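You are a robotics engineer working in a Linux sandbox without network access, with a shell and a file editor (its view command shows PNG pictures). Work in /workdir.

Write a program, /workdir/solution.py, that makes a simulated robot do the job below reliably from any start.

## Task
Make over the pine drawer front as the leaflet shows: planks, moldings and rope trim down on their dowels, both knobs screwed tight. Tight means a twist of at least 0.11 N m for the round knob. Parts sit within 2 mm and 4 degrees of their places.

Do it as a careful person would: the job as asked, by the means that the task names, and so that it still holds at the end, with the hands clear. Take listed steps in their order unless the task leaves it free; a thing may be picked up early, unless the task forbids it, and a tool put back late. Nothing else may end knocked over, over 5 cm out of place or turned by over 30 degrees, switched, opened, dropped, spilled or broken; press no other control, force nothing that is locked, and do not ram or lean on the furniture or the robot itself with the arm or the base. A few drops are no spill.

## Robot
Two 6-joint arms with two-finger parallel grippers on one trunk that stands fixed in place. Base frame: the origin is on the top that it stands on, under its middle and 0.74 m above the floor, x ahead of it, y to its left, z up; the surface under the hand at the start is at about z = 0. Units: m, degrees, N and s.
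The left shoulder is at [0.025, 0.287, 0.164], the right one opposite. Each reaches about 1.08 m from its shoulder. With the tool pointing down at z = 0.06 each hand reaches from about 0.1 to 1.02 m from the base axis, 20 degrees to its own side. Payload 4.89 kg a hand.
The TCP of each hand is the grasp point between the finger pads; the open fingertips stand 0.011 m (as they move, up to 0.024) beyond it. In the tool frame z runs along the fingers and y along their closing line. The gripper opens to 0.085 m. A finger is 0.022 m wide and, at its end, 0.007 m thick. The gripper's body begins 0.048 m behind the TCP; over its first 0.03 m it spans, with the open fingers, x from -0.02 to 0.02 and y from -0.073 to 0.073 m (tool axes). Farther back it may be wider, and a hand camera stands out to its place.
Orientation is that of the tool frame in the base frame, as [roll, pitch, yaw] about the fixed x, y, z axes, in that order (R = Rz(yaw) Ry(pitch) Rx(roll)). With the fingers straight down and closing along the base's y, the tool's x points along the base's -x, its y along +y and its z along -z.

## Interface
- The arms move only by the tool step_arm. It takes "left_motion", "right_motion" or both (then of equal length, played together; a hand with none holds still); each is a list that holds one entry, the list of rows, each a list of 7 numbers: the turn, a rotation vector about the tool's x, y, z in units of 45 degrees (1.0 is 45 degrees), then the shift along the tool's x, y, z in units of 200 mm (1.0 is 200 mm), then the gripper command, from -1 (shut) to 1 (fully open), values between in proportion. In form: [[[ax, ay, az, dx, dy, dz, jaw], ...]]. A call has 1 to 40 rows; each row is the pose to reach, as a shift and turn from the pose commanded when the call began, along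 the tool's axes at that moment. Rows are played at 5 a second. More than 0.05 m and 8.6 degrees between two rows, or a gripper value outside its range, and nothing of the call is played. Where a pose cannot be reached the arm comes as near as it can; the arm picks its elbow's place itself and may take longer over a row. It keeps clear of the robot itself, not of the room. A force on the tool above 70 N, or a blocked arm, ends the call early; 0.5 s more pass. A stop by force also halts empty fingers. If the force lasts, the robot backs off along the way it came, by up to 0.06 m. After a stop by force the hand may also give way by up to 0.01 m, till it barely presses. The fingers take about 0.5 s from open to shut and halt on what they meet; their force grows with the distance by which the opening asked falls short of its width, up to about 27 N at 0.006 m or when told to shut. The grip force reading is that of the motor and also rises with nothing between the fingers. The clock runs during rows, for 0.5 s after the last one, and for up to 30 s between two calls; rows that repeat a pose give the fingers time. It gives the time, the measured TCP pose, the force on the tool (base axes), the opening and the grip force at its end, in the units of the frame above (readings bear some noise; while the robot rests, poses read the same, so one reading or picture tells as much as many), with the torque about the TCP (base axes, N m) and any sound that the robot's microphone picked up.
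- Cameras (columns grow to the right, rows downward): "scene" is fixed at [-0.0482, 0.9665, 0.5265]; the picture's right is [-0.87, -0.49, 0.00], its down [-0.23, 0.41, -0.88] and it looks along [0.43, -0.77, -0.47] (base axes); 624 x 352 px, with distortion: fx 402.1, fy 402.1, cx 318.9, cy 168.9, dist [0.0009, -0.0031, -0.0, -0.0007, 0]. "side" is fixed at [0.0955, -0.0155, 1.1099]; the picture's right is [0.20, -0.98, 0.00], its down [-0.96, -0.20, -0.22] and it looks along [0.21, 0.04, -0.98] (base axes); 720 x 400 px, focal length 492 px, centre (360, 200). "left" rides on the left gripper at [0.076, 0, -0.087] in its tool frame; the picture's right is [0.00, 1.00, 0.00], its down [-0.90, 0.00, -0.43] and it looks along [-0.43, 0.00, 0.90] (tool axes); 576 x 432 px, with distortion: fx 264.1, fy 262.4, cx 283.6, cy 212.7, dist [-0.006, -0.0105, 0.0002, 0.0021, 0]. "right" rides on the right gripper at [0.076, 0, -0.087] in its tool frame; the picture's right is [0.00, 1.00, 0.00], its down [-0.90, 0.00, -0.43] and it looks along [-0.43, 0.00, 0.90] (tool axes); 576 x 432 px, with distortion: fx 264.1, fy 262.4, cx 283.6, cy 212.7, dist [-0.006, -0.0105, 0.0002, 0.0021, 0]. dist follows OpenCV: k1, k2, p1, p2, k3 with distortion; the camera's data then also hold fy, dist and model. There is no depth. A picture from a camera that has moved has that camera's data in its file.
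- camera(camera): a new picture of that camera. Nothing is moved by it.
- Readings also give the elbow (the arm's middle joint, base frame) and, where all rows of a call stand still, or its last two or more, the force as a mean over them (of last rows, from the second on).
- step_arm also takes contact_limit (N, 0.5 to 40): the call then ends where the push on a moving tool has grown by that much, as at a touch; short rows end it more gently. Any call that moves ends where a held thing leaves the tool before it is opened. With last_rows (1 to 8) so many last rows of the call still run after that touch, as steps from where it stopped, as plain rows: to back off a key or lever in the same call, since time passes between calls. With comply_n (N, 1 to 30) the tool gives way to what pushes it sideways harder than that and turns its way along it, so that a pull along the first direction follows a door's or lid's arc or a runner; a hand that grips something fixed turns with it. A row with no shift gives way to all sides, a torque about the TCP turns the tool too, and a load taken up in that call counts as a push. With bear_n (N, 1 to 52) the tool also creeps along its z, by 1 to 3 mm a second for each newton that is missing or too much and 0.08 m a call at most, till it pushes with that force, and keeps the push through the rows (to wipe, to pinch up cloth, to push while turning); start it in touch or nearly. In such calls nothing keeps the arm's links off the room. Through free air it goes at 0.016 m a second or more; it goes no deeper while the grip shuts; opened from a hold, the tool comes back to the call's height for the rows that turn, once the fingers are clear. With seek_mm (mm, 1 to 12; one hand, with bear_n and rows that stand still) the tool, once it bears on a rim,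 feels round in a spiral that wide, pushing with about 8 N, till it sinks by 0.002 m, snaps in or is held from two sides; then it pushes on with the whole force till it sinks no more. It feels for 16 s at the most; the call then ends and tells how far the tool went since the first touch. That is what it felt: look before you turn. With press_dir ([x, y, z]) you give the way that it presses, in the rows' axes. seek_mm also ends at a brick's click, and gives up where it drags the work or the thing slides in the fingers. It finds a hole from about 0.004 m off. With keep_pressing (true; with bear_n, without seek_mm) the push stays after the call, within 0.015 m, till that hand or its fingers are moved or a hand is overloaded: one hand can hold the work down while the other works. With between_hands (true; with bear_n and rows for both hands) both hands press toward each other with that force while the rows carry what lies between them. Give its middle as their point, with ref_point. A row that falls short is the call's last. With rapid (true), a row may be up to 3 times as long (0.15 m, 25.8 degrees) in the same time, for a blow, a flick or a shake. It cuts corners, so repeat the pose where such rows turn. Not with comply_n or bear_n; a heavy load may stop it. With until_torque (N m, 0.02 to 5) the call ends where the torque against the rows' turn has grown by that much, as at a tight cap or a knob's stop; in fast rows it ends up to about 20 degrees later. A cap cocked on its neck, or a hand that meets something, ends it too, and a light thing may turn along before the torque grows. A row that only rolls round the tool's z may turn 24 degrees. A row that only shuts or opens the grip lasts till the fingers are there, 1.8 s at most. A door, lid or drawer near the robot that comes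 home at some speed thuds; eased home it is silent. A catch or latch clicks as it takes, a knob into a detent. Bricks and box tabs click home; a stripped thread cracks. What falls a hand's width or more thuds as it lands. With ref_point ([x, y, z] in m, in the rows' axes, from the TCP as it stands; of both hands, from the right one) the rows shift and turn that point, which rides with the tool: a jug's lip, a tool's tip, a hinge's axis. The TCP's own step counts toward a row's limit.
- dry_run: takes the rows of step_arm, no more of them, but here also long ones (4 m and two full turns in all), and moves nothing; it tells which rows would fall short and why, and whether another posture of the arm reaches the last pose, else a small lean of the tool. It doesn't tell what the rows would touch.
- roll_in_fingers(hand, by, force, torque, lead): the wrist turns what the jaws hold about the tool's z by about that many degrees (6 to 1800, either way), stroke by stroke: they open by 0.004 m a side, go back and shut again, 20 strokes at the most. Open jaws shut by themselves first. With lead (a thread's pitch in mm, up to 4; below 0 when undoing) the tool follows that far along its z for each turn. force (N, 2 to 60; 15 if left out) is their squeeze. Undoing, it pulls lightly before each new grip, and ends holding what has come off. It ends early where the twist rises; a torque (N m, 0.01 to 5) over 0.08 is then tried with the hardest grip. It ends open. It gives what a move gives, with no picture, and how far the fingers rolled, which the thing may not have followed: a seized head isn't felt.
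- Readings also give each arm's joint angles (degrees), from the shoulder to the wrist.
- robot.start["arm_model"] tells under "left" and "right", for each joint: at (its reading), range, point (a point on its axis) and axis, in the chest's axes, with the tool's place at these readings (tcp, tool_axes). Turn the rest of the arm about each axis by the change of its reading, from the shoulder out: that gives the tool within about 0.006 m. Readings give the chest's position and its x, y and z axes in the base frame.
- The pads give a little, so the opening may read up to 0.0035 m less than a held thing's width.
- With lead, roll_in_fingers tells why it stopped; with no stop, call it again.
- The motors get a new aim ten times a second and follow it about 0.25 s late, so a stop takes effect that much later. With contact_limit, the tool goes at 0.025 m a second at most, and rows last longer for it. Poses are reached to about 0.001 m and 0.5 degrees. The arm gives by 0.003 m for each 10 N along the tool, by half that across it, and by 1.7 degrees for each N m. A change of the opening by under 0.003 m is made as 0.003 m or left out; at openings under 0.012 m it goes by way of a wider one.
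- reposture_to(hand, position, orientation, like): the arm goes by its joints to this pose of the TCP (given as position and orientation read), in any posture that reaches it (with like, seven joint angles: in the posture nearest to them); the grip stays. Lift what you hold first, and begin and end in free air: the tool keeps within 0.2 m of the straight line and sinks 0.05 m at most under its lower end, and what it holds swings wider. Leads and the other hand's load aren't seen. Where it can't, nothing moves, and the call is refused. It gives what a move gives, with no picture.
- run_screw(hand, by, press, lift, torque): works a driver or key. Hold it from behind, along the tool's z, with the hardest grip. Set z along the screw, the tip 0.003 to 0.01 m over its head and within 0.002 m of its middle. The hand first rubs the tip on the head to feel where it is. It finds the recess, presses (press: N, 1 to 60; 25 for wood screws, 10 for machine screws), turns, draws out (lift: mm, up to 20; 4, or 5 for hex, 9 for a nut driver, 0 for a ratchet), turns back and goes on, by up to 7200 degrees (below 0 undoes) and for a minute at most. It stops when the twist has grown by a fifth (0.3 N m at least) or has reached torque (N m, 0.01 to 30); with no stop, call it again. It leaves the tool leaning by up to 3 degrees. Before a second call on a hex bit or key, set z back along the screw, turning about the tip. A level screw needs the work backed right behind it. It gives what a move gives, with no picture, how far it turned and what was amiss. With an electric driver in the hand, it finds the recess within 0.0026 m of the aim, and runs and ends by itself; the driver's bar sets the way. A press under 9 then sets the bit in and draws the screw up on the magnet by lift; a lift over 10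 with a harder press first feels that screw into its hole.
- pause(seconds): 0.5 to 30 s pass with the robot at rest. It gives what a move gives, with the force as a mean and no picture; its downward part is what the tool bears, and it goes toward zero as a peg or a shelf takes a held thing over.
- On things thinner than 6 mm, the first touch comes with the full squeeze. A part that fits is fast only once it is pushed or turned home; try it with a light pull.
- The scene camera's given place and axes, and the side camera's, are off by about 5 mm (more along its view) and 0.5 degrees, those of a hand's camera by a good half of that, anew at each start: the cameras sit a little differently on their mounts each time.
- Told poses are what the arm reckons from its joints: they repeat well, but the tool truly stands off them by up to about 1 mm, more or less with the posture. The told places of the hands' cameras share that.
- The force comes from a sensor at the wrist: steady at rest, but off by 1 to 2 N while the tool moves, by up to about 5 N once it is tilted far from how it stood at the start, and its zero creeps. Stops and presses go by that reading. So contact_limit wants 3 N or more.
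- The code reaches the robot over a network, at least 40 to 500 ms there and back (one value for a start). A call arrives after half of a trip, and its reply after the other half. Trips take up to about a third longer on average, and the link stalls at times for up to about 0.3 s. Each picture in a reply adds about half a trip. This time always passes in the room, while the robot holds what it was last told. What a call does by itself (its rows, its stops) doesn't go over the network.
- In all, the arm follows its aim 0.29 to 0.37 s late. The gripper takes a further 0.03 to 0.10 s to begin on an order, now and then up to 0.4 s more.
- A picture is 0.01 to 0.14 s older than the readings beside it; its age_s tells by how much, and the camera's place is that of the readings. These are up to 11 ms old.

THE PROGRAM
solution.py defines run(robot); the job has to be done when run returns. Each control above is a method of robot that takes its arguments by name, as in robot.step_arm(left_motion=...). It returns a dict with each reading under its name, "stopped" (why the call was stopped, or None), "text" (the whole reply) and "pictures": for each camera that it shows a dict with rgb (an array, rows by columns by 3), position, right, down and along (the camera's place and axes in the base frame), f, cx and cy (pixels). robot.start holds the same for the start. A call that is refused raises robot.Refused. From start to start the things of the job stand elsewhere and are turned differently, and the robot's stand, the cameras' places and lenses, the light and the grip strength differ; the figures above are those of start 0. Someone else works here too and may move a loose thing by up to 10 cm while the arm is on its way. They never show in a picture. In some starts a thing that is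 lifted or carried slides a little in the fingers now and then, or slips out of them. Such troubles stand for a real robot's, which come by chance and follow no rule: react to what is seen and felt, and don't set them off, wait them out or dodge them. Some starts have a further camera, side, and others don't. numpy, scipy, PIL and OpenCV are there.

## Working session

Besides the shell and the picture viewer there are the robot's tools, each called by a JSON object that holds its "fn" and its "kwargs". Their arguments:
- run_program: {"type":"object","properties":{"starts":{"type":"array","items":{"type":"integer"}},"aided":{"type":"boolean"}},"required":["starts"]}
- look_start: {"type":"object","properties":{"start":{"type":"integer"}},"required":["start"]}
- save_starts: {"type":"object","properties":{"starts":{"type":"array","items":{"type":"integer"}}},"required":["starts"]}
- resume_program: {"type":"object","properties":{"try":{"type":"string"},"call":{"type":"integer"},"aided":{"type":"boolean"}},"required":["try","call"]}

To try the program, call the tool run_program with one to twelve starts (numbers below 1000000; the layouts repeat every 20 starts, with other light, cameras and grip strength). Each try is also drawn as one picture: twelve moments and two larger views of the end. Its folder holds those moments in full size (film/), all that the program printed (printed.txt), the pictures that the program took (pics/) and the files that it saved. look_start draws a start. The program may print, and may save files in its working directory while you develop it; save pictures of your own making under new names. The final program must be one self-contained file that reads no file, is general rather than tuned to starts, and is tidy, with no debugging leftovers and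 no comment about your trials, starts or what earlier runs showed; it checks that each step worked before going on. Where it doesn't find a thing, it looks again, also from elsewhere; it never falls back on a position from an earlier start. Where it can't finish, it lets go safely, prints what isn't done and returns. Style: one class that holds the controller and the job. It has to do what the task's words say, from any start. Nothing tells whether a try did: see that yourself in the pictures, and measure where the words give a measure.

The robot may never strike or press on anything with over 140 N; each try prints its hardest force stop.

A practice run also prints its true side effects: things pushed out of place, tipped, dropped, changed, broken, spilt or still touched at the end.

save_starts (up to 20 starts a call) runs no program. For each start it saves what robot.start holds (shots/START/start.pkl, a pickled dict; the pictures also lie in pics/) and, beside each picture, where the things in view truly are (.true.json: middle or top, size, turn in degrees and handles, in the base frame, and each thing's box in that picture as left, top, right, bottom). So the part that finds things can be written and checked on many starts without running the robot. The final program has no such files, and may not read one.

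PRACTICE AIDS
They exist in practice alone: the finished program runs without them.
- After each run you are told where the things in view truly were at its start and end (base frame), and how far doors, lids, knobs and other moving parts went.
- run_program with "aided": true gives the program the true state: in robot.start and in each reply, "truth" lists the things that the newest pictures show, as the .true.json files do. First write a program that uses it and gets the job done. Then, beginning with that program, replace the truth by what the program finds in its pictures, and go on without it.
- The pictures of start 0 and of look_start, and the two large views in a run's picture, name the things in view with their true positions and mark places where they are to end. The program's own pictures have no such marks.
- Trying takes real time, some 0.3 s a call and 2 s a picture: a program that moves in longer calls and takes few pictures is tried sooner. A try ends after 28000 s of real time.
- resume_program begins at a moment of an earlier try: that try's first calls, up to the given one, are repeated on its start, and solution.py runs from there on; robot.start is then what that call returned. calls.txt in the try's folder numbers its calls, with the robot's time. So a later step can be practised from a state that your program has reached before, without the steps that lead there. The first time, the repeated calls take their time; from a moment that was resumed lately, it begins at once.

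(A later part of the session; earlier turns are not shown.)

```bash
cd /workdir/dev && sed -n 1,350p a_vision.py
```

```text
"""Makes over the pine drawer front: planks, moldings, rope trim and knobs.

The hands' cameras chart the work board and measure each part by its outline. A part is set over
its pins, lowered by touch and pressed home; a knob is stood on its stud and screwed to a torque.
Whenever a check fails, the part is laid aside, the board is charted anew and the step is repeated.

A pose is [x, y, z, roll, pitch, yaw] in metres and degrees. A thing has its origin in the middle
of its underside and x along its length. A hand with no roll, pitch or yaw points straight down,
with its camera toward the robot.
"""
import math
from types import SimpleNamespace

import cv2
import numpy as np
from scipy.optimize import differential_evolution
from scipy.spatial.transform import Rotation

# ---------------------------------------------------------------- the kit

BOARD_TOP = 0.009
DOWEL = ((0.003, 0.0), (0.003, 0.0055), (0.0018, 0.008))   # (radius, height) of foot, shoulder and tip
STUD = ((0.003, 0.012), (0.003, 0.0192), (0.0023, 0.020))   # the part that stands above the planks
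MOLDING = [(-0.011, 0), (-0.011, 0.014), (-0.009, 0.0162), (-0.006, 0.017), (0.006, 0.0157),
           (0.011, 0.0135), (0.011, 0)]
ROPE = [(-0.007, 0), (-0.007, 0.011), (-0.003, 0.0152), (0, 0.016), (0.003, 0.0152), (0.007, 0.011), (0.007, 0)]
TWIST = 0.0108   # distance between the rope's strands
KNOB_HEAD = [(0.0115, 0.0215), (0.018, 0.0235), (0.018, 0.0285), (0.013, 0.033), (0.004, 0.035)]
KNOB_FOOT = [(0.011, 0), (0.011, 0.002), (0.0075, 0.008)]
KNOB_NECK = [(0.0075, 0.008), (0.0085, 0.0215)]


def prism(length, profile, mitred=False):
    """Corners of a bar with this (y, z) profile; a mitred bar has its long edge on the -y side."""
    edge = min(y for y, _ in profile)
    return np.array([(side * (length / 2 - mitred * (y - edge)), y, z) for y, z in profile for side in (-1, 1)])


def block(length, width, height):
    return prism(length, [(side * width / 2, z) for side in (-1, 1) for z in (0, height)])


def ring(radius, height, count=24):
    angle = np.linspace(0, 2 * np.pi, count, endpoint=False)
    return np.c_[radius * np.cos(angle), radius * np.sin(angle), np.full(count, height)]


def turned(profile):
    return np.vstack([ring(radius, height) for radius, height in profile])


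def kind_of(bodies, tint, span=0.0, grip=0.0, entry=0.0, mitred=False):
    """A kind of thing, made of convex bodies.

    Its holes lie at +-span. grip is how far above its underside the fingertips take it; entry is how
    high above its seat it may stop, still held, as a finger meets the neighbouring part.
    """
    length, width, height = np.ptp(np.vstack(bodies), axis=0)
    return SimpleNamespace(bodies=bodies, length=length, width=width, height=height, tint=tint, span=span,
                           grip=grip, entry=entry, mitred=mitred)


FRONT = kind_of([block(0.3396, 0.1656, 0.0177)], 'pine')
KINDS = {
    'dark plank': kind_of([block(0.295, 0.0343, 0.012)], 'plank', 0.115, 0.004, 0.0035),
    'drilled plank': kind_of([block(0.295, 0.0343, 0.012)], 'plank', 0.085, 0.005, 0.010),
    'long molding': kind_of([prism(0.339, MOLDING, True)], 'grey', 0.100, 0.009, 0.0056, True),
    'short molding': kind_of([prism(0.149, MOLDING, True)], 'grey', 0.035, 0.009, 0.0056, True),
    'rope trim': kind_of([prism(0.340, ROPE)], 'grey', 0.060, 0.004, 0.0155),
    'knob': kind_of([turned(KNOB_HEAD), turned(KNOB_NECK), turned(KNOB_FOOT)], 'grey', grip=0.020),
}
FACE = 0.018   # height of the drawer front's face


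def place_of(name, x, y, yaw, outward, pin=DOWEL, z=FACE):
    """A place on the drawer front, with the way away from its neighbours and the shape of its pins."""
    return SimpleNamespace(name=name, kind=KINDS[name], pose=np.array([x, y, z, 0, 0, yaw]),
                           outward=np.array([*outward, 0]), pin=pin)


PLACES = [   # in the leaflet's order
    place_of('dark plank', 0, 0.0433, 0, (0, 1)),
    place_of('dark plank', 0, -0.0273, 0, (0, -1)),
    place_of('drilled plank', 0, 0.008, 0, (0, 1), STUD),
    place_of('long molding', 0, 0.072, 180, (0, 1)),
    place_of('long molding', 0, -0.056, 0, (0, -1)),
    place_of('short molding', -0.159, 0.008, -90, (-1, 0)),
    place_of('short molding', 0.159, 0.008, 90, (1, 0)),
    place_of('rope trim', 0, -0.0756, 0, (0, -1)),
    place_of('knob', -0.085, 0.008, 0, (0, 0), STUD, z=FACE + 0.012),
    place_of('knob', 0.085, 0.008, 0, (0, 0), STUD, z=FACE + 0.012),
]

# Kinds that look alike on the chart, with their footprint; the first of two bears a mark.
FAMILIES = [
    (('drilled plank', 'dark plank'), 0.295, 0.034),
    (('rope trim', 'long molding'), 0.325, 0.018),
    (('short molding',), 0.127, 0.022),
    (('knob',), 0.028, 0.028),
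]

# Colours, as (log red - log blue, log green - the mean of both); glare draws them toward grey.
TINTS = {
    'board': [(-0.08, 0.14), (0.05, 0.135)],
    'table': [(0.46, 0.07), (0.3, 0.065)],
    'pine': [(0.95, 0.055), (0.75, 0.01)],
    'plank': [(0.04, -0.04), (0.25, -0.075), (0.5, -0.1), (0.85, -0.06)],
    'grey': [(0.0, 0.008), (0.0, 0.04)],
}


# ---------------------------------------------------------------- geometry

def matrix(pose):
    frame = np.eye(4)
    frame[:3, :3] = Rotation.from_euler('xyz', pose[3:], degrees=True).as_matrix()
    frame[:3, 3] = pose[:3]
    return frame


def pose_of(frame):
    return np.r_[frame[:3, 3], Rotation.from_matrix(frame[:3, :3]).as_euler('xyz', degrees=True)]


def compose(pose, local):
    return pose_of(matrix(pose) @ matrix(local))


def relative(pose, other):
    """The other pose as seen from the first."""
    return pose_of(np.linalg.inv(matrix(pose)) @ matrix(other))


def carry(frame, points):
    return np.asarray(points, float) @ frame[:3, :3].T + frame[:3, 3]


def wrap(angle, period=360.0):
    return (angle + period / 2) % period - period / 2


def shifted(pose, x=0.0, y=0.0, z=0.0, roll=0.0, pitch=0.0, yaw=0.0):
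    """The pose moved along its level axes, and turned."""
    cos, sin = math.cos(math.radians(pose[5])), math.sin(math.radians(pose[5]))
    return np.add(pose, [x * cos - y * sin, x * sin + y * cos, z, roll, pitch, yaw])


def backed(pose, distance):
    """The pose moved along its own z."""
    return np.r_[carry(matrix(pose), [0, 0, distance]), pose[3:]]


def at_height(pose, z):
    return np.r_[pose[:2], z, pose[3:]]


def level(pose):
    return np.r_[pose[:3], 0, 0, pose[5]]


def end_for_end(pose):
    """The pose turned half way round its own z."""
    return np.r_[pose[:3], -pose[3], -pose[4], pose[5] + 180]


def middle_of(kind, pose):
    return backed(pose, kind.height / 2)


def bodies_at(kind, pose):
    frame = matrix(pose)
    return [carry(frame, body) for body in kind.bodies]


def gap(pose, length, width, points):
    """Distance, seen from above, from a rectangle to points; negative inside it."""
    cos, sin = math.cos(math.radians(pose[5])), math.sin(math.radians(pose[5]))
    local = (np.asarray(points)[..., :2] - pose[:2]) @ np.array([[cos, -sin], [sin, cos]])
    beyond = np.abs(local) - [length / 2, width / 2]
    return np.linalg.norm(np.maximum(beyond, 0), axis=-1) + np.minimum(beyond.max(-1), 0)


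def pins_of(place):
    """Feet and shapes of a place's pins, in the drawer front's frame."""
    return [(shifted(place.pose, x)[:3], place.pin) for x in (-place.kind.span, place.kind.span)]


def fingertip(opening):
    """How far the fingertips stand beyond the TCP; the fingers swing on an arc."""
    return math.sqrt(0.05715 ** 2 - (opening / 2 - 0.0062) ** 2) - 0.03305


def gripper_blocks(opening):
    """Convex pieces, in the tool frame, that hide what lies behind them from the hand's camera."""
    tip, half = fingertip(opening), opening / 2
    pieces = [[(x, y, z) for x in (-0.019, 0.019) for y in (-0.04, 0.04) for z in (-0.075, -0.05)]]
    for side in (-1, 1):
        pad = [(half, tip), (half + 0.013, tip), (half + 0.018, tip - 0.04), (half, tip - 0.04)]
        links = [(half + 0.004, tip - 0.036), (half + 0.034, tip - 0.038), (0.072, -0.075), (0.01, -0.075)]
        pieces.append([(x, side * y, z) for x in (-0.012, 0.012) for y, z in pad])
        pieces.append([(x, side * y, z) for x in (-0.016, 0.016) for y, z in links])
    return [np.array(piece) for piece in pieces]


# ---------------------------------------------------------------- pictures

def camera_frame(picture):
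    frame = np.eye(4)
    frame[:3, :3] = Rotation.from_matrix(np.c_[picture['right'], picture['down'], picture['along']]).as_matrix()
    frame[:3, 3] = picture['position']
    return frame


def balanced(rgb):
    """The picture with its colour cast taken out, going by the green work board."""
    image = rgb.astype(np.float32)
    red, green, blue = np.log(cv2.blur(image, (5, 5))[::3, ::3] + 2).transpose(2, 0, 1)
    board = (green - (red + blue) / 2 > 0.085) & (green - red > 0.06) & (green > math.log(30))
    if board.sum() > 300:
        image *= np.exp([np.median((green - red)[board]) - 0.18, 0, np.median((green - blue)[board]) - 0.11],
                        dtype=np.float32)
    return image


def make_view(picture, hand, tool, mount, opening):
    """A picture of a hand's camera, placed by the hand's pose and the camera's mount."""
    view = SimpleNamespace(image=balanced(picture['rgb']), hand=hand, tool=tool, camera=tool @ mount,
                           fx=picture['f'], fy=picture.get('fy', picture['f']), cx=picture['cx'], cy=picture['cy'],
                           dist=np.asarray(picture.get('dist', np.zeros(5)), float))
    view.gripper = cover(view, [carry(tool, piece) for piece in gripper_blocks(opening)], 4)
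    return view


def project(view, points):
    """Pixels of points in the base frame."""
    local = (np.asarray(points, float) - view.camera[:3, 3]) @ view.camera[:3, :3]
    depth = np.maximum(local[..., 2], 0.004)
    x, y = local[..., 0] / depth, local[..., 1] / depth
    k1, k2, p1, p2, k3 = view.dist
    r = np.minimum(x * x + y * y, 2.5)
    gain = 1 + r * (k1 + r * (k2 + r * k3))
    near = r < 2.5
    return np.stack([view.fx * (x * gain + near * (2 * p1 * x * y + p2 * (r + 2 * x * x))) + view.cx,
                     view.fy * (y * gain + near * (2 * p2 * x * y + p1 * (r + 2 * y * y))) + view.cy], -1)


def on_plane(view, pixel, height):
    """The point at this height that a pixel shows."""
    lens = np.array([[view.fx, 0, view.cx], [0, view.fy, view.cy], [0, 0, 1]])
    ray = view.camera[:3, :3] @ np.r_[cv2.undistortPoints(np.array([[pixel]], float), lens, view.dist)[0, 0], 1]
    return view.camera[:3, 3] + ray * (height - view.camera[2, 3]) / ray[2]


def sample(image, pixels, method=cv2.INTER_LINEAR):
    pixels = np.asarray(pixels, np.float32)
    return cv2.remap(image, pixels[..., 0], pixels[..., 1], method, borderMode=cv2.BORDER_REPLICATE)


def greenness(image):
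    """Positive on the work board, about zero on grey and negative on wood."""
    return image[..., 1] - 0.7 * image[..., 0] - 0.3 * image[..., 2]


def cover(view, pieces, margin=0):
    """Mask of the pixels that these convex pieces cover."""
    mask = np.zeros(view.image.shape[:2], np.uint8)
    for piece in pieces:
        hull = cv2.convexHull(np.clip(project(view, piece), -8000, 8000).round().astype(np.int32))
        cv2.fillConvexPoly(mask, hull, 1)
    if margin:
        mask = cv2.dilate(mask, cv2.getStructuringElement(cv2.MORPH_ELLIPSE, (2 * margin + 1,) * 2))
    return mask.view(bool)


def in_sight(hidden, pixels, border=3):
    height, width = hidden.shape
    col, row = np.moveaxis(np.round(pixels).astype(int), -1, 0)
    inside = (col >= border) & (col < width - border) & (row >= border) & (row < height - border)
    return inside & ~hidden[np.clip(row, 0, height - 1), np.clip(col, 0, width - 1)]


# ---------------------------------------------------------------- measuring a pose

def outline(view, corners, frame):
    """Points on the outline of a convex body (its own frame), their pixels, outward normals and runs."""
    pixels = project(view, carry(frame, corners))
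    first = cv2.convexHull(pixels.astype(np.float32), returnPoints=False)[:, 0]
    runs = corners[np.roll(first, -1)] - corners[first]
    lengths = np.minimum(np.linalg.norm(pixels[np.roll(first, -1)] - pixels[first], axis=1), 1500)
    lengths[np.linalg.norm(runs, axis=1) < 0.05] *= 2   # short sides are few, so they are sampled densely
    marks = np.interp(np.arange(1.5, lengths.sum(), 3), np.r_[0, np.cumsum(lengths)], np.arange(len(first) + 1))
    side = np.minimum(marks.astype(int), len(first) - 1)
    points = corners[first[side]] + (marks - side)[:, None] * runs[side]
    runs = runs[side] / (np.linalg.norm(runs[side], axis=1, keepdims=True) + 1e-12)
    at = project(view, carry(frame, points))
    along = project(view, carry(frame, points + 1e-4 * runs)) - at
    along /= np.linalg.norm(along, axis=1, keepdims=True) + 1e-12
    return points, at, np.c_[along[:, 1], -along[:, 0]], runs


def find_edges(view, at, normals, reach):
    """Along each normal: the offset of the best edge (pixels), its strength, and whether the board lies beyond."""
    steps = np.arange(-reach - 3, reach + 3.01, 0.5)
    tangents = np.c_[-normals[:, 1], normals[:, 0]]
    lines = at[:, None] + steps[None, :, None] * normals[:, None]
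    colours = np.mean([sample(view.image, lines + s * tangents[:, None]) for s in (-1.5, -0.5, 0.5, 1.5)], 0)
    colours = cv2.GaussianBlur(colours, (5, 1), 1.0)
    on_board = (greenness(colours) / (colours[..., 1] + 5))[:, steps > 0].max(1) > 0.085
    change = colours[:, 6:-2] - colours[:, 2:-6]
    brightness = colours[:, 4:-4, 1] + 25
    any_edge = np.sqrt(greenness(change) ** 2 + (0.3 * change.mean(2)) ** 2
                       + (0.3 * (change[..., 0] - change[..., 2])) ** 2)
    slope = np.where(on_board[:, None], greenness(change), any_edge)
    steps = steps[4:-4]
    best = np.argmax(slope * np.exp(-0.5 * (steps / (1.2 * reach)) ** 2), 1)
    inner = np.clip(best, 1, len(steps) - 2)
    rows = np.arange(len(at))
    before, peak, after = slope[rows, inner - 1], slope[rows, inner], slope[rows, inner + 1]
    fine = np.clip(0.5 * (after - before) / np.maximum(2 * peak - before - after, 1e-6), -1, 1)
    return steps[inner] + 0.5 * fine, np.where(best == inner, peak / brightness[rows, inner], 0), on_board


def find_pin(view, frame, shape, reach):
    """Pixel of the tip of a dowel or stud expected at this frame, and how well it matches (0 to 1)."""
    circles = [project(view, carry(frame, ring(radius, height))) for radius, height in shape]
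    low, high = np.floor(np.vstack(circles).min(0)) - 3, np.ceil(np.vstack(circles).max(0)) + 3
    width, height = (high - low + 1).astype(int)
    zoom = 5
    labels = np.zeros((height * zoom, width * zoom), np.uint8)
    for label, points in enumerate((np.vstack(circles[:2]), np.vstack(circles[1:]), circles[2]), 1):
        hull = cv2.convexHull(np.round(((points - low + 0.5) * zoom - 0.5) * 16).astype(np.int32))
        cv2.fillConvexPoly(labels, hull, label, cv2.LINE_8, 4)
    ys, xs = np.mgrid[:height * zoom, :width * zoom].astype(np.float32) / zoom
    shades = [(labels == label) * ramp for label in range(4)
              for ramp in (np.float32(1), xs - width / 2, ys - height / 2)[:1 if label == 3 else 3]]
    shades = [cv2.resize(cv2.GaussianBlur(shade, (0, 0), 0.6 * zoom), (width, height), interpolation=cv2.INTER_AREA)
              for shade in shades]
    near = cv2.dilate(cv2.resize(labels, (width, height), interpolation=cv2.INTER_NEAREST),
                      cv2.getStructuringElement(cv2.MORPH_ELLIPSE, (5, 5))) > 0
    pixels = np.argwhere(near)[:, ::-1] + low
    with_pin = np.linalg.qr(np.array([shade[near] for shade in shades], float).T)[0]
    without = np.linalg.qr(np.c_[np.ones(len(pixels)), pixels - pixels.mean(0)])[0]
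    shift = np.zeros(2)
    for span, step in ((reach, 1.0), (0.75, 0.25), (0.2, 0.1)):
        grid = np.arange(-span, span + 1e-6, step)
        shifts = np.stack(np.meshgrid(grid, grid), -1).reshape(-1, 2) + shift
        seen = sample(view.image, pixels[None] + shifts[:, None], cv2.INTER_CUBIC).astype(float).transpose(0, 2, 1)
        total = (seen ** 2).sum((1, 2))
        left_over = [total - ((seen @ basis) ** 2).sum((1, 2)) for basis in (with_pin, without)]
        match = 1 - left_over[0] / (left_over[1] + 1)
```

```bash
cd /workdir/dev && sed -n 350,680p a_vision.py
```

```text
        match = 1 - left_over[0] / (left_over[1] + 1)
        shift = shifts[np.argmax(match)]
    return project(view, carry(frame, [0, 0, shape[2][1]])) + shift, match.max()


def observe(view, frame, bodies, pins, hiders, reach):
    """Measures the outline of convex bodies, and the pins that ride on the same frame.

    Each row holds a point of the frame, the pixel where it was seen, the direction in which that
    pixel counts, a weight (0: not found) and what it is: a side (0), an end (-1, 1) or a pin (2).
    With pins, the bodies are the drawer front's, and only upper edges against the board count.
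    """
    hidden = view.gripper | cover(view, hiders, 3)
    rows = [np.zeros((0, 9))]
    for index, corners in enumerate(bodies):
        points, at, normals, runs = outline(view, corners, frame)
        keep = in_sight(hidden, at)
        if keep.any() and len(bodies) > 1:
            others = [carry(frame, body) for other, body in enumerate(bodies) if other != index]
            keep &= in_sight(cover(view, others, 1), at + 2 * normals)
        if pins:
            keep &= points[:, 2] > corners[:, 2].min() + 0.7 * np.ptp(corners[:, 2])
        if keep.any():
            offset, strength, on_board = find_edges(view, at[keep], normals[keep], reach)
            weight = np.where(strength > 0.018, np.minimum(strength / 0.05, 1), 0)
            end = np.sign(points[keep, 0]) * (np.abs(runs[keep, 0]) < 0.9)
            found = np.c_[points[keep], at[keep] + offset[:, None] * normals[keep], normals[keep], weight, end]
            rows.append(found[on_board] if pins else found)
    for foot, shape in pins if reach <= 4 else ():
        pin = frame @ matrix(np.r_[foot, 0, 0, 0])
        around = project(view, carry(pin, np.vstack([ring(0.004, height, 6) for _, height in shape])))
        taller = [carry(frame, body) for body in bodies if body[:, 2].max() > FACE + shape[0][1] + 0.002]
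        if in_sight(hidden, around, 4).all() and in_sight(cover(view, taller), around).all():
            pixel, match = find_pin(view, pin, shape, reach)
            rows += [np.r_[foot + [0, 0, shape[2][1]], pixel, way, 12 * (match > 0.75), 2][None] for way in np.eye(2)]
    return np.vstack(rows)


def misses(view, frame, rows):
    return ((project(view, carry(frame, rows[:, :3])) - rows[:, 3:5]) * rows[:, 5:7]).sum(1)


def robust_solve(residuals, start, spread, weights, scales):
    """Least squares that sheds outliers; spread is how far each value may stray from zero (0: fixed)."""
    values = np.array(start, float)
    free = np.flatnonzero(spread)
    unit = np.asarray(spread, float)[free]
    for scale in scales:
        error = residuals(values)
        slopes = np.array([(residuals(values + np.eye(len(values))[k] * u * 1e-3) - error) / 1e-3
                           for k, u in zip(free, unit)]).T
        weight = weights / (1 + (error / scale) ** 2) ** 2
        normal = slopes.T @ (slopes * weight[:, None]) + np.eye(len(free))
        values[free] -= unit * np.linalg.solve(normal, slopes.T @ (error * weight) + values[free] / unit)
    doubt = np.zeros(len(values))
    doubt[free] = unit * np.sqrt(np.diag(np.linalg.inv(normal)))
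    return values, doubt


def fit_pose(views, guess, bodies, spread, reaches=(12, 6, 3, 2), pins=(), hiders=()):
    """Refines a pose so that the thing's outline and pins fall where the pictures show them.

    Gives the pose, its change from the guess and its doubt (both along the guess's level axes), the
    share of the outline that fits, that share at the worse end, and how many pins fit.
    """
    change, spread = np.zeros(7), np.r_[spread, 0.7]   # the last value is how many pixels thinner it looks
    for reach in reaches:
        frame = matrix(shifted(guess, *change[:6]))
        seen = [(view, observe(view, frame, bodies, pins, hiders, reach)) for view in views]
        weights, labels = np.vstack([rows for _, rows in seen])[:, 7:].T
        if np.count_nonzero(weights) < 10:
            return SimpleNamespace(pose=np.array(guess), change=np.zeros(6), doubt=spread[:6], share=0.0, ends=0.0,
                                   pins=0, seen=seen)

        def residuals(values):
            trial = matrix(shifted(guess, *values[:6]))
            return np.concatenate([misses(view, trial, rows) for view, rows in seen]) - values[6] * (labels != 2)
        change, doubt = robust_solve(residuals, change, spread, weights, [2 * reach, reach, reach / 2, reach / 2])
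    close = (np.abs(residuals(change)) < 1.8) & (weights > 0)

    def share(among):
        return close[among].sum() / max(among.sum(), 1)
    return SimpleNamespace(pose=shifted(guess, *change[:6]), change=change[:6], doubt=doubt[:6], bias=change[6],
                           share=share(labels != 2), ends=min(share(labels == -1), share(labels == 1)),
                           pins=int(close[labels == 2].reshape(-1, 2).all(1).sum()), seen=seen)


ALL_PINS = [pin for place in PLACES if place.kind.span for pin in pins_of(place)]


def fit_bare_front(view, guess):
    """Pose of the bare drawer front in one picture, whichever way round it lies."""
    fits = [fit_pose([view], shifted(guess, yaw=turn), FRONT.bodies, (0.01, 0.01, 0.006, 0.5, 0.5, 3),
                     (16, 8, 4, 2), ALL_PINS) for turn in (0, 180)]
    return max(fits, key=lambda fit: fit.pins)


def fit_mount(fits, told):
    """How a hand's camera sits on its mount, from several views of the bare drawer front.

    Gives the mount, the drawer front's pose, and the share of what was seen that fits in the worst view.
    """
    seen = [fit.seen[0] for fit in fits]
    front = np.r_[fits[0].pose[:2], BOARD_TOP, 0, 0, fits[0].pose[5]]

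    def residuals(values):
        for view, _ in seen:
            view.camera = view.tool @ told @ matrix(values[:6])
        return [misses(view, matrix(shifted(front, *values[6:])), rows) for view, rows in seen]
    spread = [0.003, 0.003, 0.006, 0.3, 0.3, 0.3, 0.02, 0.02, 0.001, 0.1, 0.1, 5]
    weights = 0.05 * np.concatenate([rows[:, 7] for _, rows in seen])
    values, _ = robust_solve(lambda trial: np.concatenate(residuals(trial)), np.zeros(12), spread, weights,
                             [30, 15, 8, 4, 2, 1.5, 1.5, 1.5])
    worst = min(np.sum(np.abs(error) < 1.2) / max(len(error), 1) for error in residuals(values))
    return told @ matrix(values[:6]), shifted(front, *values[6:8], yaw=values[11]), worst


# ---------------------------------------------------------------- the chart of the work board

CELL = 0.002
CLEARLY = 0.55   # a footprint with this score is more than a chance likeness
GRID = np.stack(np.meshgrid(np.arange(0.04, 0.72, CELL), np.arange(-0.60, 0.72, CELL), indexing='ij'), -1)


def tints_in(view, known=(), trust=0.0):
    """How likely each pixel shows each tint; at most trust where a known (tint, body) accounts for it."""
    red, green, blue = np.moveaxis(np.log(cv2.GaussianBlur(view.image, (0, 0), 0.8) + 3), -1, 0)
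    misfit = np.dstack([np.min([((red - blue - warm) / 0.13) ** 2 + ((green - (red + blue) / 2 - lush) / 0.022) ** 2
                                for warm, lush in samples], 0) for samples in TINTS.values()])
    odds = np.exp((misfit.min(2, keepdims=True) - misfit) / 2)
    odds /= odds.sum(2, keepdims=True)
    for index, tint in enumerate(TINTS):
        explained = cover(view, [body for its_tint, body in known if its_tint == tint], 2)
        odds[explained, index] = np.minimum(odds[explained, index], trust)
    return odds


def blend(views, images, points, normal=(0, 0, 1)):
    """What the views' images show on a sheet of points, mostly from those that face it squarely; 0 if none does."""
    total, weights = 0, 0
    for view, image in zip(views, images):
        pixels = project(view, points)
        rays = view.camera[:3, 3] - points
        weight = in_sight(view.gripper, pixels) * np.maximum(rays @ normal / np.linalg.norm(rays, axis=-1), 0) ** 40
        total, weights = total + weight[..., None] * sample(image, pixels), weights + weight
    return total / np.maximum(weights, 1e-20)[..., None]


def chart(views, height, known=()):
    """For each tint, how likely each cell of the grid shows it at this height."""
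    points = np.dstack([GRID, np.full(GRID.shape[:2], height)])
    layers = blend(views, [tints_in(view, known, 0.25) for view in views], points).astype(np.float32)
    return dict(zip(TINTS, np.moveaxis(layers, -1, 0)))


def find_board(views):
    """The work board's rectangle, with a mask of the big things round it (leaflet, walls), or None."""
    tints = chart(views, BOARD_TOP)
    green = cv2.morphologyEx((tints['board'] > 0.7).astype(np.uint8), cv2.MORPH_OPEN, np.ones((7, 7)))
    if green.sum() < 5000:
        return None
    (x, y), (length, width), yaw = cv2.minAreaRect(GRID[green > 0].astype(np.float32))
    pose = np.array([x, y, BOARD_TOP, 0, 0, yaw])
    beyond = gap(pose, length, width, GRID)
    other = ((tints['table'] + tints['pine'] < 0.5) & (beyond > 0.008)).astype(np.uint8)
    _, labels, stats, _ = cv2.connectedComponentsWithStats(cv2.morphologyEx(other, cv2.MORPH_OPEN, np.ones((3, 3))))
    big = (stats[:, cv2.CC_STAT_AREA] * CELL ** 2 > 0.016)[labels] & (labels > 0)
    return SimpleNamespace(pose=pose, length=length, width=width,
                           foreign=cv2.dilate(big.astype(np.uint8), np.ones((5, 5))).astype(bool) | (beyond > 0.16))


def find_footprints(layers, length, width, count):
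    """Up to count level rectangles (score, pose) with much of a layer under them and little round them.

    layers holds a layer for each height that the rectangles may lie at.
    """
    half = int((math.hypot(length, width) / 2 + 0.02) / CELL)
    offsets = np.stack(np.mgrid[-half:half + 1, -half:half + 1], -1) * CELL
    scores, heights, yaws = np.zeros((3, *GRID.shape[:2]))
    for yaw in np.arange(0, 180 if length > width else 1, 0.5 / length):
        pose = np.array([0, 0, 0, 0, 0, yaw])
        distance = gap(pose, length, width, offsets)
        band = (distance > 0.004) & (distance < 0.012)
        ends = band & (gap(pose, 1.0, width, offsets) < 0)
        kernel = np.float32((distance < 0) / np.sum(distance < 0) - 0.5 * band / band.sum() - 0.25 * ends / ends.sum())
        for height, layer in layers.items():
            score = cv2.filter2D(np.float32(layer), -1, kernel, borderType=cv2.BORDER_CONSTANT)
            yaws[score > scores], heights[score > scores] = yaw, height
            scores = np.maximum(scores, score)
    found = []
    while len(found) < count and scores.max() > 0.27:
        cell = np.unravel_index(np.argmax(scores), scores.shape)
        pose = np.r_[GRID[cell], heights[cell], 0, 0, yaws[cell]]
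        found.append((scores[cell], pose))
        scores[(gap(pose, 1.9 * length, 1.7 * width, GRID) < 0) & (np.abs(wrap(yaws - pose[5], 180)) < 20)] = 0
    return found


def find_room(bare, board, kind, near):
    """The level pose, close to near, that leaves a thing of this kind the most bare board round it."""
    clearance = CELL * cv2.distanceTransform(np.uint8(bare), cv2.DIST_L2, 5)
    clearance[gap(board.pose, board.length, board.width, GRID) > 0] = -1
    clearance[GRID[..., 1] < board.pose[1] - 0.38] = -1   # too near the wall
    shape = np.ones((round(0.95 * kind.length / CELL), round((kind.width + 0.03) / CELL)), np.uint8)
    spots = []
    for yaw in (0, 90):
        room = np.minimum(cv2.erode(clearance, shape.T if yaw else shape), 0.012)
        score = room - 0.015 * np.linalg.norm(GRID - near[:2], axis=2)
        cell = np.unravel_index(np.argmax(score), score.shape)
        spots.append((score[cell], [*GRID[cell], BOARD_TOP, 0, 0, yaw]))
    return np.array(max(spots)[1])


# ---------------------------------------------------------------- telling what a part is and how it lies

def ripple_on(views, pose, kind):
    """Small light and dark spots along the middle of a bar's top, and how far along it each column lies."""
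    along, across = np.arange(-0.145, 0.145, 0.001), np.arange(-0.004, 0.0041, 0.001)
    sheet = np.dstack([*np.meshgrid(along, across), np.full((len(across), len(along)), kind.height - 0.0005)])
    frame = matrix(pose)
    shade = blend(views, [view.image for view in views], carry(frame, sheet), frame[:3, 2]).sum(2)
    seen = cv2.erode(np.uint8(shade > 0), np.ones((9, 27)))
    shade = np.log(shade + 10)
    return seen * (cv2.GaussianBlur(shade, (0, 0), 1.0) - cv2.blur(shade, (25, 1))), along


def holes_on(views, pose, kind):
    """How clearly a bar's top shows holes where this kind has them (1: just so)."""
    ripple, along = ripple_on(views, pose, kind)
    return np.mean([np.abs(ripple[:, np.abs(along - x) < 0.007]).max() for x in (-kind.span, kind.span)]) / 0.3


def twist_on(views, pose, kind):
    """How clearly a bar's top shows the rope's twist (1: just so)."""
    ripple, along = ripple_on(views, pose, kind)
    waves = np.hypot(*[cv2.blur(ripple * wave(2 * np.pi * along / TWIST), (43, 1)) for wave in (np.cos, np.sin)])
    return np.median(waves, 1).max() / 0.012


def name_of(views, pose, names):
    """Which kind of its family an upright bar is."""
    mark = twist_on if names[0] == 'rope trim' else holes_on
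    return names[0] if len(names) == 1 or mark(views, pose, KINDS[names[0]]) > 1 else names[1]


def rolled(pose, kind, angle):
    """The pose of a bar rolled about its middle; half a turn keeps a mitred bar's long edge where it is."""
    turn = [0, 180, 0] if angle == 180 else [angle, 0, 0]
    return backed(compose(middle_of(kind, pose), [0, 0, 0, *turn]), -kind.height / 2)


def by_holes(views, pose, kind):
    """The pose of a bar rolled till its underside is where the holes show or, if none do, out of sight."""
    poses = [rolled(pose, kind, angle) for angle in ((0, 180) if kind.tint == 'plank' else (0, 180, 90, -90))]
    holes = [holes_on(views, rolled(each, kind, 180), kind) for each in poses]
    if max(holes) > 2 and kind is not KINDS['drilled plank']:
        return poses[np.argmax(holes)]
    return max(poses[:2], key=lambda each: matrix(each)[2, 2])


def search_pose(views, guess, kind, known, ground):
    """The pose near the guess, turned any way, whose silhouettes hold the most of the kind's tint.

    Gives by how many pixels that outweighs the rest, and the pose. Pixels too dark to have a tint don't count.
    """
    layers = []
    for view in views:
        brightness = cv2.blur(view.image.sum(2), (3, 3))
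        lit = np.clip(brightness / np.median(brightness[~view.gripper]) / 0.2 - 0.8, 0, 1)
        layers.append((tints_in(view, known, 0.45)[..., list(TINTS).index(kind.tint)] - 0.47) * lit * ~view.gripper)

    def pose_at(values):
        pose = backed(shifted(guess, *values), -kind.height / 2)
        return shifted(pose, z=ground + values[2] - np.vstack(bodies_at(kind, pose))[:, 2].min())

    def cost(values):
        bodies = bodies_at(kind, pose_at(values))
        return -sum(layer[cover(view, bodies)].sum() for view, layer in zip(views, layers))
    roll, pitch, yaw = (180, 18, 8) if kind.span else (1, 180, 90)
    bounds = [(-0.01 - kind.length / 5, 0.01 + kind.length / 5), (-0.02, 0.02), (-0.001, 0.05),
              (-roll, roll), (-pitch, pitch), (-yaw, yaw)]
    best = min((differential_evolution(cost, bounds, popsize=7, maxiter=70, tol=0.002, seed=seed, polish=False)
                for seed in range(2)), key=lambda result: result.fun)
    return -best.fun, pose_at(best.x)


def fit_askew(views, guess, kind):
    """Refines a bar's pose by its edges, which tell its roll better than its silhouettes do."""
    middle, bodies = middle_of(kind, guess), [body - [0, 0, kind.height / 2] for body in kind.bodies]
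    fits = [fit_pose(views, np.r_[middle[:3], roll, middle[4:]], bodies, (0.004, 0.004, 0.004, 10, 2, 2),
                     (8, 5, 3, 2, 2)) for roll in (middle[3], 90 * round(middle[3] / 90))]
    fit = max(fits, key=lambda each: each.share + each.ends)
    return backed(fit.pose, -kind.height / 2) if fit.share > 0.7 and fit.ends > 0.6 else guess


def fit_flat(views, guess, kind):
    """The pose of a part that stands upright on the board near the guess, or None."""
    spread = (0.02, 0.02, 0, 0, 0, 5 * bool(kind.span))
    fits = [fit_pose(views, np.r_[guess[:2], BOARD_TOP, 0, 0, guess[5] + turn], kind.bodies, spread, (14, 8, 4, 2, 2))
            for turn in (0, 180)[:1 + kind.mitred]]
    fit = max(fits, key=lambda each: each.share + each.ends)
    return fit.pose if fit.share > 0.7 and fit.ends > 0.4 else None


def identify(views, guess, names, known, ground):
    """The part of this family near the guess: its name, kind and pose, and whether it lies flat on the board."""
    name = name_of(views, guess, names)
    pose = flat = fit_flat(views, guess, KINDS[name]) if guess[2] == ground else None
    if pose is None:
        tried = [name] if KINDS[name].tint == 'plank' else names
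        score, pose, name = max(((*search_pose(views, guess, KINDS[each], known, ground), each) for each in tried),
                                key=lambda found: found[0])
        if score < 300:
            return None
        if KINDS[name].span:
            pose = fit_askew(views, pose, KINDS[name])
        if KINDS[name].tint == 'plank':
            name = name_of(views, by_holes(views, pose, KINDS['drilled plank']), names)
    kind = KINDS[name]
    if kind.span:
        pose = by_holes(views, pose, kind)
    upright = matrix(pose)[2, 2] > 0.9
    if flat is None and upright and ground and pose[2] < ground + 0.008:
        flat = fit_flat(views, pose, kind)
    lies_flat = upright and flat is not None
    return SimpleNamespace(name=name, kind=kind, pose=flat if lies_flat else pose, flat=lies_flat)
```

```bash
cd /workdir/dev && ls ../runs | tail -12; grep -n -B14 -A3 "no room" ../runs/021_start11*/log.txt | cut -c1-230 | head -120
```

```text
016_start3
017_start0
017_start1
017_start2
017_start4
018_start2
019_start2
020_start7
020_start8
021_start10
021_start11
021_start9
278-[1090] > check_unmoved long molding call 500
279-[1090]   fit [160] chg [0.0, -0.1, 0.0, 0.0, 0.0, -0.1] doubt [0.0, 0.1, 0.0] share 0.92 ends 0.00 pins 0 bias 0.00
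280-[1090]   text 502 left hand out of reach, approached as far as the arm can: row 3 (row 3: joint 6 at its end (1 is at the shoulder); short by 0.022 m and 1.0 degrees)
281-[1093]   text 503 left hand out of reach, approached as far as the arm can: row 11 (row 11: joint 6 at its end (1 is at the shoulder); short by 0.006 m and 1.0 degrees)
282-[1096]   text 504 left hand out of reach, approached as far as the arm can: row 11 (row 11: joint 6 at its end (1 is at the shoulder); short by 0.006 m and 1.0 degrees)
283-[1099]   touch above end 34.0 free [401.6, 273.2, 75.9, -1.3, -0.3, -178.3] off [-91.1, -7.2] [-0.1, 0.5, 0.1] 0.0343
284-[1101] > check_unmoved long molding call 505
285-[1101]   fit [161] chg [0.0, 0.0, 0.0, 0.0, 0.0, -0.1] doubt [0.0, 0.1, 0.0] share 0.93 ends 0.00 pins 0 bias 0.01
286-[1101] > shove long molding call 506
287-[1107]   text 508 left hand out of reach, approached as far as the arm can: row 2 (row 2: the arm would meet the robot's body; short by 0.011 m and 9.0 degrees)
288-[1108]   text 509 left hand out of reach, approached as far as the arm can: row 1 (row 1: the arm would meet the robot's body; short by 0.005 m and 2.0 degrees)
289-[1110]   touch above end 72.0 free [217.4, 285.5, 108.8, -0.2, -0.5, -29.6] off [36.1, -2.3] [1.0, 0.4, -0.3] 0.0
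290-[1110]   text 510 left hand out of reach, approached as far as the arm can: row 1 (row 1: the arm would meet the robot's body; short by 0.007 m and 6.0 degrees)
291-[1114]   touch above end 0.2 free [256.2, 288.1, 111.0, 0.0, 0.2, 0.1] off [-0.1, 0.1] [0.0, 0.4, -0.3] 0.0
292:[1115]   !! pick the fingers had no room beside the long molding
293-[1115] > recover call 512
294-[1119] === fill long molding call 513 shot 162
295-[1119] > survey call 513
--
345-[1308] > check_unmoved long molding call 601
346-[1308]   fit [188] chg [0.0, 0.1, 0.0, 0.0, 0.0, -0.2] doubt [0.0, 0.1, 0.0] share 0.95 ends 0.00 pins 0 bias -0.02
347-[1308]   text 603 left hand out of reach, approached as far as the arm can: row 3 (row 3: joint 6 at its end (1 is at the shoulder); short by 0.011 m and 1.0 degrees)
348-[1311]   text 604 left hand out of reach, approached as far as the arm can: row 10 (row 10: joint 6 at its end (1 is at the shoulder); short by 0.006 m and 1.0 degrees)
349-[1314]   text 605 left hand out of reach, approached as far as the arm can: row 9 (row 9: joint 6 at its end (1 is at the shoulder); short by 0.006 m and 1.0 degrees)
350-[1317]   touch above end 36.9 free [400.3, 273.2, 78.8, -1.1, 0.1, -178.5] off [-92.3, -7.3] [-0.2, 0.4, 0.3] 0.0343
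351-[1318] > check_unmoved long molding call 606
352-[1318]   fit [189] chg [0.0, -0.2, 0.0, 0.0, 0.0, -0.1] doubt [0.0, 0.1, 0.0] share 0.95 ends 0.00 pins 0 bias -0.03
353-[1318] > shove long molding call 607
354-[1324]   text 609 left hand out of reach, approached as far as the arm can: row 2 (row 2: the arm would meet the robot's body; short by 0.01 m and 8.0 degrees)
355-[1326]   text 610 left hand out of reach, approached as far as the arm can: row 1 (row 1: the arm would meet the robot's body; short by 0.005 m and 2.0 degrees)
356-[1327]   touch above end 72.4 free [217.3, 284.2, 109.2, -0.1, -0.1, -28.5] off [36.1, -3.3] [0.3, 1.0, 0.3] 0.0
357-[1327]   text 611 left hand out of reach, approached as far as the arm can: row 1 (row 1: the arm would meet the robot's body; short by 0.007 m and 6.0 degrees)
358-[1331]   touch above end 0.1 free [255.6, 287.8, 111.3, -0.2, 0.2, 0.0] off [-0.6, 0.0] [0.1, 0.3, 0.0] 0.0
359:[1333]   !! pick the fingers had no room beside the long molding
360-[1333] > recover call 613
361-[1337] === fill long molding call 614 shot 190
362-[1337] > survey call 614
--
395-[1469] > check_unmoved long molding call 678
396-[1469]   fit [216] chg [0.0, 0.2, 0.0, 0.0, 0.0, -0.1] doubt [0.0, 0.1, 0.0] share 0.94 ends 0.00 pins 0 bias -0.07
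397-[1469]   text 680 left hand out of reach, approached as far as the arm can: row 3 (row 3: joint 6 at its end (1 is at the shoulder); short by 0.022 m and 1.0 degrees)
398-[1471]   text 681 left hand out of reach, approached as far as the arm can: row 11 (row 11: joint 6 at its end (1 is at the shoulder); short by 0.006 m and 1.0 degrees)
399-[1474]   text 682 left hand out of reach, approached as far as the arm can: row 11 (row 11: joint 6 at its end (1 is at the shoulder); short by 0.006 m and 1.0 degrees)
400-[1478]   touch above end 34.5 free [401.1, 273.5, 76.4, -1.0, 0.3, -178.4] off [-91.5, -7.0] [-0.2, 0.8, 0.3] 0.0341
401-[1479] > check_unmoved long molding call 683
402-[1479]   fit [217] chg [0.0, -0.1, 0.0, 0.0, 0.0, -0.1] doubt [0.0, 0.1, 0.0] share 0.96 ends 0.00 pins 0 bias -0.08
403-[1479] > shove long molding call 684
404-[1485]   text 686 left hand out of reach, approached as far as the arm can: row 2 (row 2: the arm would meet the robot's body; short by 0.01 m and 8.0 degrees)
405-[1487]   text 687 left hand out of reach, approached as far as the arm can: row 1 (row 1: the arm would meet the robot's body; short by 0.005 m and 2.0 degrees)
406-[1488]   touch above end 73.3 free [216.7, 284.2, 110.1, 0.1, 0.4, -28.2] off [35.5, -3.3] [0.3, 0.8, 0.4] 0.0
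407-[1488]   text 688 left hand out of reach, approached as far as the arm can: row 1 (row 1: the arm would meet the robot's body; short by 0.007 m and 6.0 degrees)
408-[1492]   touch above end -0.2 free [255.9, 288.0, 111.9, -0.2, 0.0, 0.2] off [-0.3, 0.2] [0.2, 0.5, 0.3] 0.0
409:[1494]   !! pick the fingers had no room beside the long molding
410-[1494] > recover call 690
411-[1498] === fill long molding call 691 shot 218
412-[1498] > survey call 691
--
441-[1592] > check_unmoved long molding call 733
442-[1592]   fit [234] chg [0.0, 0.3, 0.0, 0.0, 0.0, -0.2] doubt [0.0, 0.1, 0.0] share 0.95 ends 0.00 pins 0 bias -0.06
443-[1592]   text 735 left hand out of reach, approached as far as the arm can: row 3 (row 3: joint 6 at its end (1 is at the shoulder); short by 0.011 m and 1.0 degrees)
444-[1594]   text 736 left hand out of reach, approached as far as the arm can: row 10 (row 10: joint 6 at its end (1 is at the shoulder); short by 0.006 m and 1.0 degrees)
445-[1597]   text 737 left hand out of reach, approached as far as the arm can: row 10 (row 10: joint 6 at its end (1 is at the shoulder); short by 0.006 m and 1.0 degrees)
446-[1600]   touch above end 35.7 free [404.2, 273.7, 77.6, -1.0, 0.0, -178.4] off [-88.6, -7.0] [-0.1, 0.5, 0.1] 0.0343
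447-[1602] > check_unmoved long molding call 738
448-[1602]   fit [235] chg [0.0, -0.0, 0.0, 0.0, 0.0, -0.2] doubt [0.0, 0.1, 0.0] share 0.93 ends 0.00 pins 0 bias -0.02
449-[1602] > shove long molding call 739
450-[1608]   text 741 left hand out of reach, approached as far as the arm can: row 2 (row 2: the arm would meet the robot's body; short by 0.01 m and 8.0 degrees)
451-[1610]   text 742 left hand out of reach, approached as far as the arm can: row 1 (row 1: the arm would meet the robot's body; short by 0.005 m and 2.0 degrees)
452-[1611]   touch above end 72.0 free [217.2, 284.4, 108.8, -0.1, 0.1, -28.4] off [35.8, -3.2] [0.3, 0.5, 0.5] 0.0
453-[1611]   text 743 left hand out of reach, approached as far as the arm can: row 1 (row 1: the arm would meet the robot's body; short by 0.007 m and 6.0 degrees)
454-[1615]   touch above end 0.7 free [256.6, 288.2, 111.5, 0.2, 0.0, 0.1] off [0.2, 0.4] [0.0, 1.0, 0.4] 0.0
455:[1616]   !! pick the fingers had no room beside the long molding
456-[1616] > recover call 745
457-[1620] === fill long molding call 746 shot 236
458-[1620] > survey call 746
--
491-[1752] > check_unmoved long molding call 810
492-[1752]   fit [262] chg [0.0, 0.1, 0.0, 0.0, 0.0, -0.1] doubt [0.0, 0.1, 0.0] share 0.96 ends 0.00 pins 0 bias 0.03
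493-[1752]   text 812 left hand out of reach, approached as far as the arm can: row 3 (row 3: joint 6 at its end (1 is at the shoulder); short by 0.021 m and 1.0 degrees)
494-[1754]   text 813 left hand out of reach, approached as far as the arm can: row 10 (row 10: joint 6 at its end (1 is at the shoulder); short by 0.006 m and 1.0 degrees)
495-[1757]   text 814 left hand out of reach, approached as far as the arm can: row 10 (row 10: joint 6 at its end (1 is at the shoulder); short by 0.006 m and 1.0 degrees)
496-[1760]   touch above end 37.2 free [396.1, 272.8, 79.1, -1.0, 0.0, -178.6] off [-96.7, -7.8] [-0.2, 0.6, 0.8] 0.0343
497-[1762] > check_unmoved long molding call 815
498-[1762]   fit [263] chg [0.0, 0.2, 0.0, 0.0, 0.0, -0.0] doubt [0.0, 0.1, 0.0] share 0.95 ends 0.00 pins 0 bias 0.08
499-[1762] > shove long molding call 816
500-[1768]   text 818 left hand out of reach, approached as far as the arm can: row 2 (row 2: the arm would meet the robot's body; short by 0.01 m and 9.0 degrees)
501-[1769]   text 819 left hand out of reach, approached as far as the arm can: row 1 (row 1: the arm would meet the robot's body; short by 0.005 m and 2.0 degrees)
502-[1770]   touch above end 73.4 free [216.4, 284.3, 110.2, -0.2, 0.0, -28.9] off [35.1, -3.6] [0.4, 0.7, 0.4] 0.0
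503-[1770]   text 820 left hand out of reach, approached as far as the arm can: row 1 (row 1: the arm would meet the robot's body; short by 0.007 m and 6.0 degrees)
504-[1775]   touch above end -0.1 free [256.0, 288.4, 112.1, 0.1, 0.1, 0.1] off [-0.3, 0.4] [-0.1, 0.8, 0.3] 0.0
505:[1776]   !! pick the fingers had no room beside the long molding
506-[1776] > recover call 822
507-[1780] === fill long molding call 823 shot 264
508-[1780] > survey call 823
--
537-[1874] > check_unmoved long molding call 865
538-[1874]   fit [280] chg [0.0, 0.1, 0.0, 0.0, 0.0, -0.1] doubt [0.0, 0.1, 0.0] share 0.96 ends 0.00 pins 0 bias -0.07
539-[1874]   text 867 left hand out of reach, approached as far as the arm can: row 3 (row 3: joint 6 at its end (1 is at the shoulder); short by 0.02 m and 1.0 degrees)
540-[1876]   text 868 left hand out of reach, approached as far as the arm can: row 10 (row 10: joint 6 at its end (1 is at the shoulder); short by 0.006 m and 1.0 degrees)
541-[1880]   text 869 left hand out of reach, approached as far as the arm can: row 10 (row 10: joint 6 at its end (1 is at the shoulder); short by 0.006 m and 1.0 degrees)
542-[1883]   touch above end 35.0 free [404.5, 273.3, 76.9, -1.3, -0.1, -178.3] off [-88.1, -7.3] [0.1, 0.7, 0.3] 0.0343
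543-[1884] > check_unmoved long molding call 870
544-[1884]   fit [281] chg [0.0, 0.1, 0.0, 0.0, 0.0, -0.1] doubt [0.0, 0.1, 0.0] share 0.92 ends 0.00 pins 0 bias -0.01
545-[1884] > shove long molding call 871
546-[1890]   text 873 left hand out of reach, approached as far as the arm can: row 2 (row 2: the arm would meet the robot's body; short by 0.011 m and 9.0 degrees)
547-[1892]   text 874 left hand out of reach, approached as far as the arm can: row 1 (row 1: the arm would meet the robot's body; short by 0.004 m and 2.0 degrees)
548-[1893]   touch above end 72.2 free [217.7, 285.1, 109.0, -0.2, -0.2, -29.1] off [36.5, -2.7] [0.1, 1.1, 0.5] 0.0
549-[1893]   text 875 left hand out of reach, approached as far as the arm can: row 1 (row 1: the arm would meet the robot's body; short by 0.007 m and 6.0 degrees)
550-[1897]   touch above end -0.2 free [256.5, 287.8, 110.8, -0.1, 0.0, -0.0] off [0.3, -0.2] [0.2, 0.8, 0.7] 0.0
551:[1899]   !! pick the fingers had no room beside the long molding
552-[1899] > recover call 877
553-[1903] === fill long molding call 878 shot 282
554-[1903] > survey call 878
--
591-[2053] > check_unmoved long molding call 952
592-[2053]   fit [312] chg [0.0, 0.3, 0.0, 0.0, 0.0, -0.1] doubt [0.0, 0.1, 0.0] share 0.93 ends 0.00 pins 0 bias -0.00
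593-[2053]   text 954 left hand out of reach, approached as far as the arm can: row 3 (row 3: joint 6 at its end (1 is at the shoulder); short by 0.011 m and 1.0 degrees)
594-[2055]   text 955 left hand out of reach, approached as far as the arm can: row 10 (row 10: joint 6 at its end (1 is at the shoulder); short by 0.006 m and 1.0 degrees)
595-[2058]   text 956 left hand out of reach, approached as far as the arm can: row 10 (row 10: joint 6 at its end (1 is at the shoulder); short by 0.006 m and 1.0 degrees)
596-[2061]   touch above end 34.8 free [404.6, 272.9, 76.7, -1.5, -0.1, -178.2] off [-88.2, -7.7] [0.1, 1.0, 0.6] 0.0343
```

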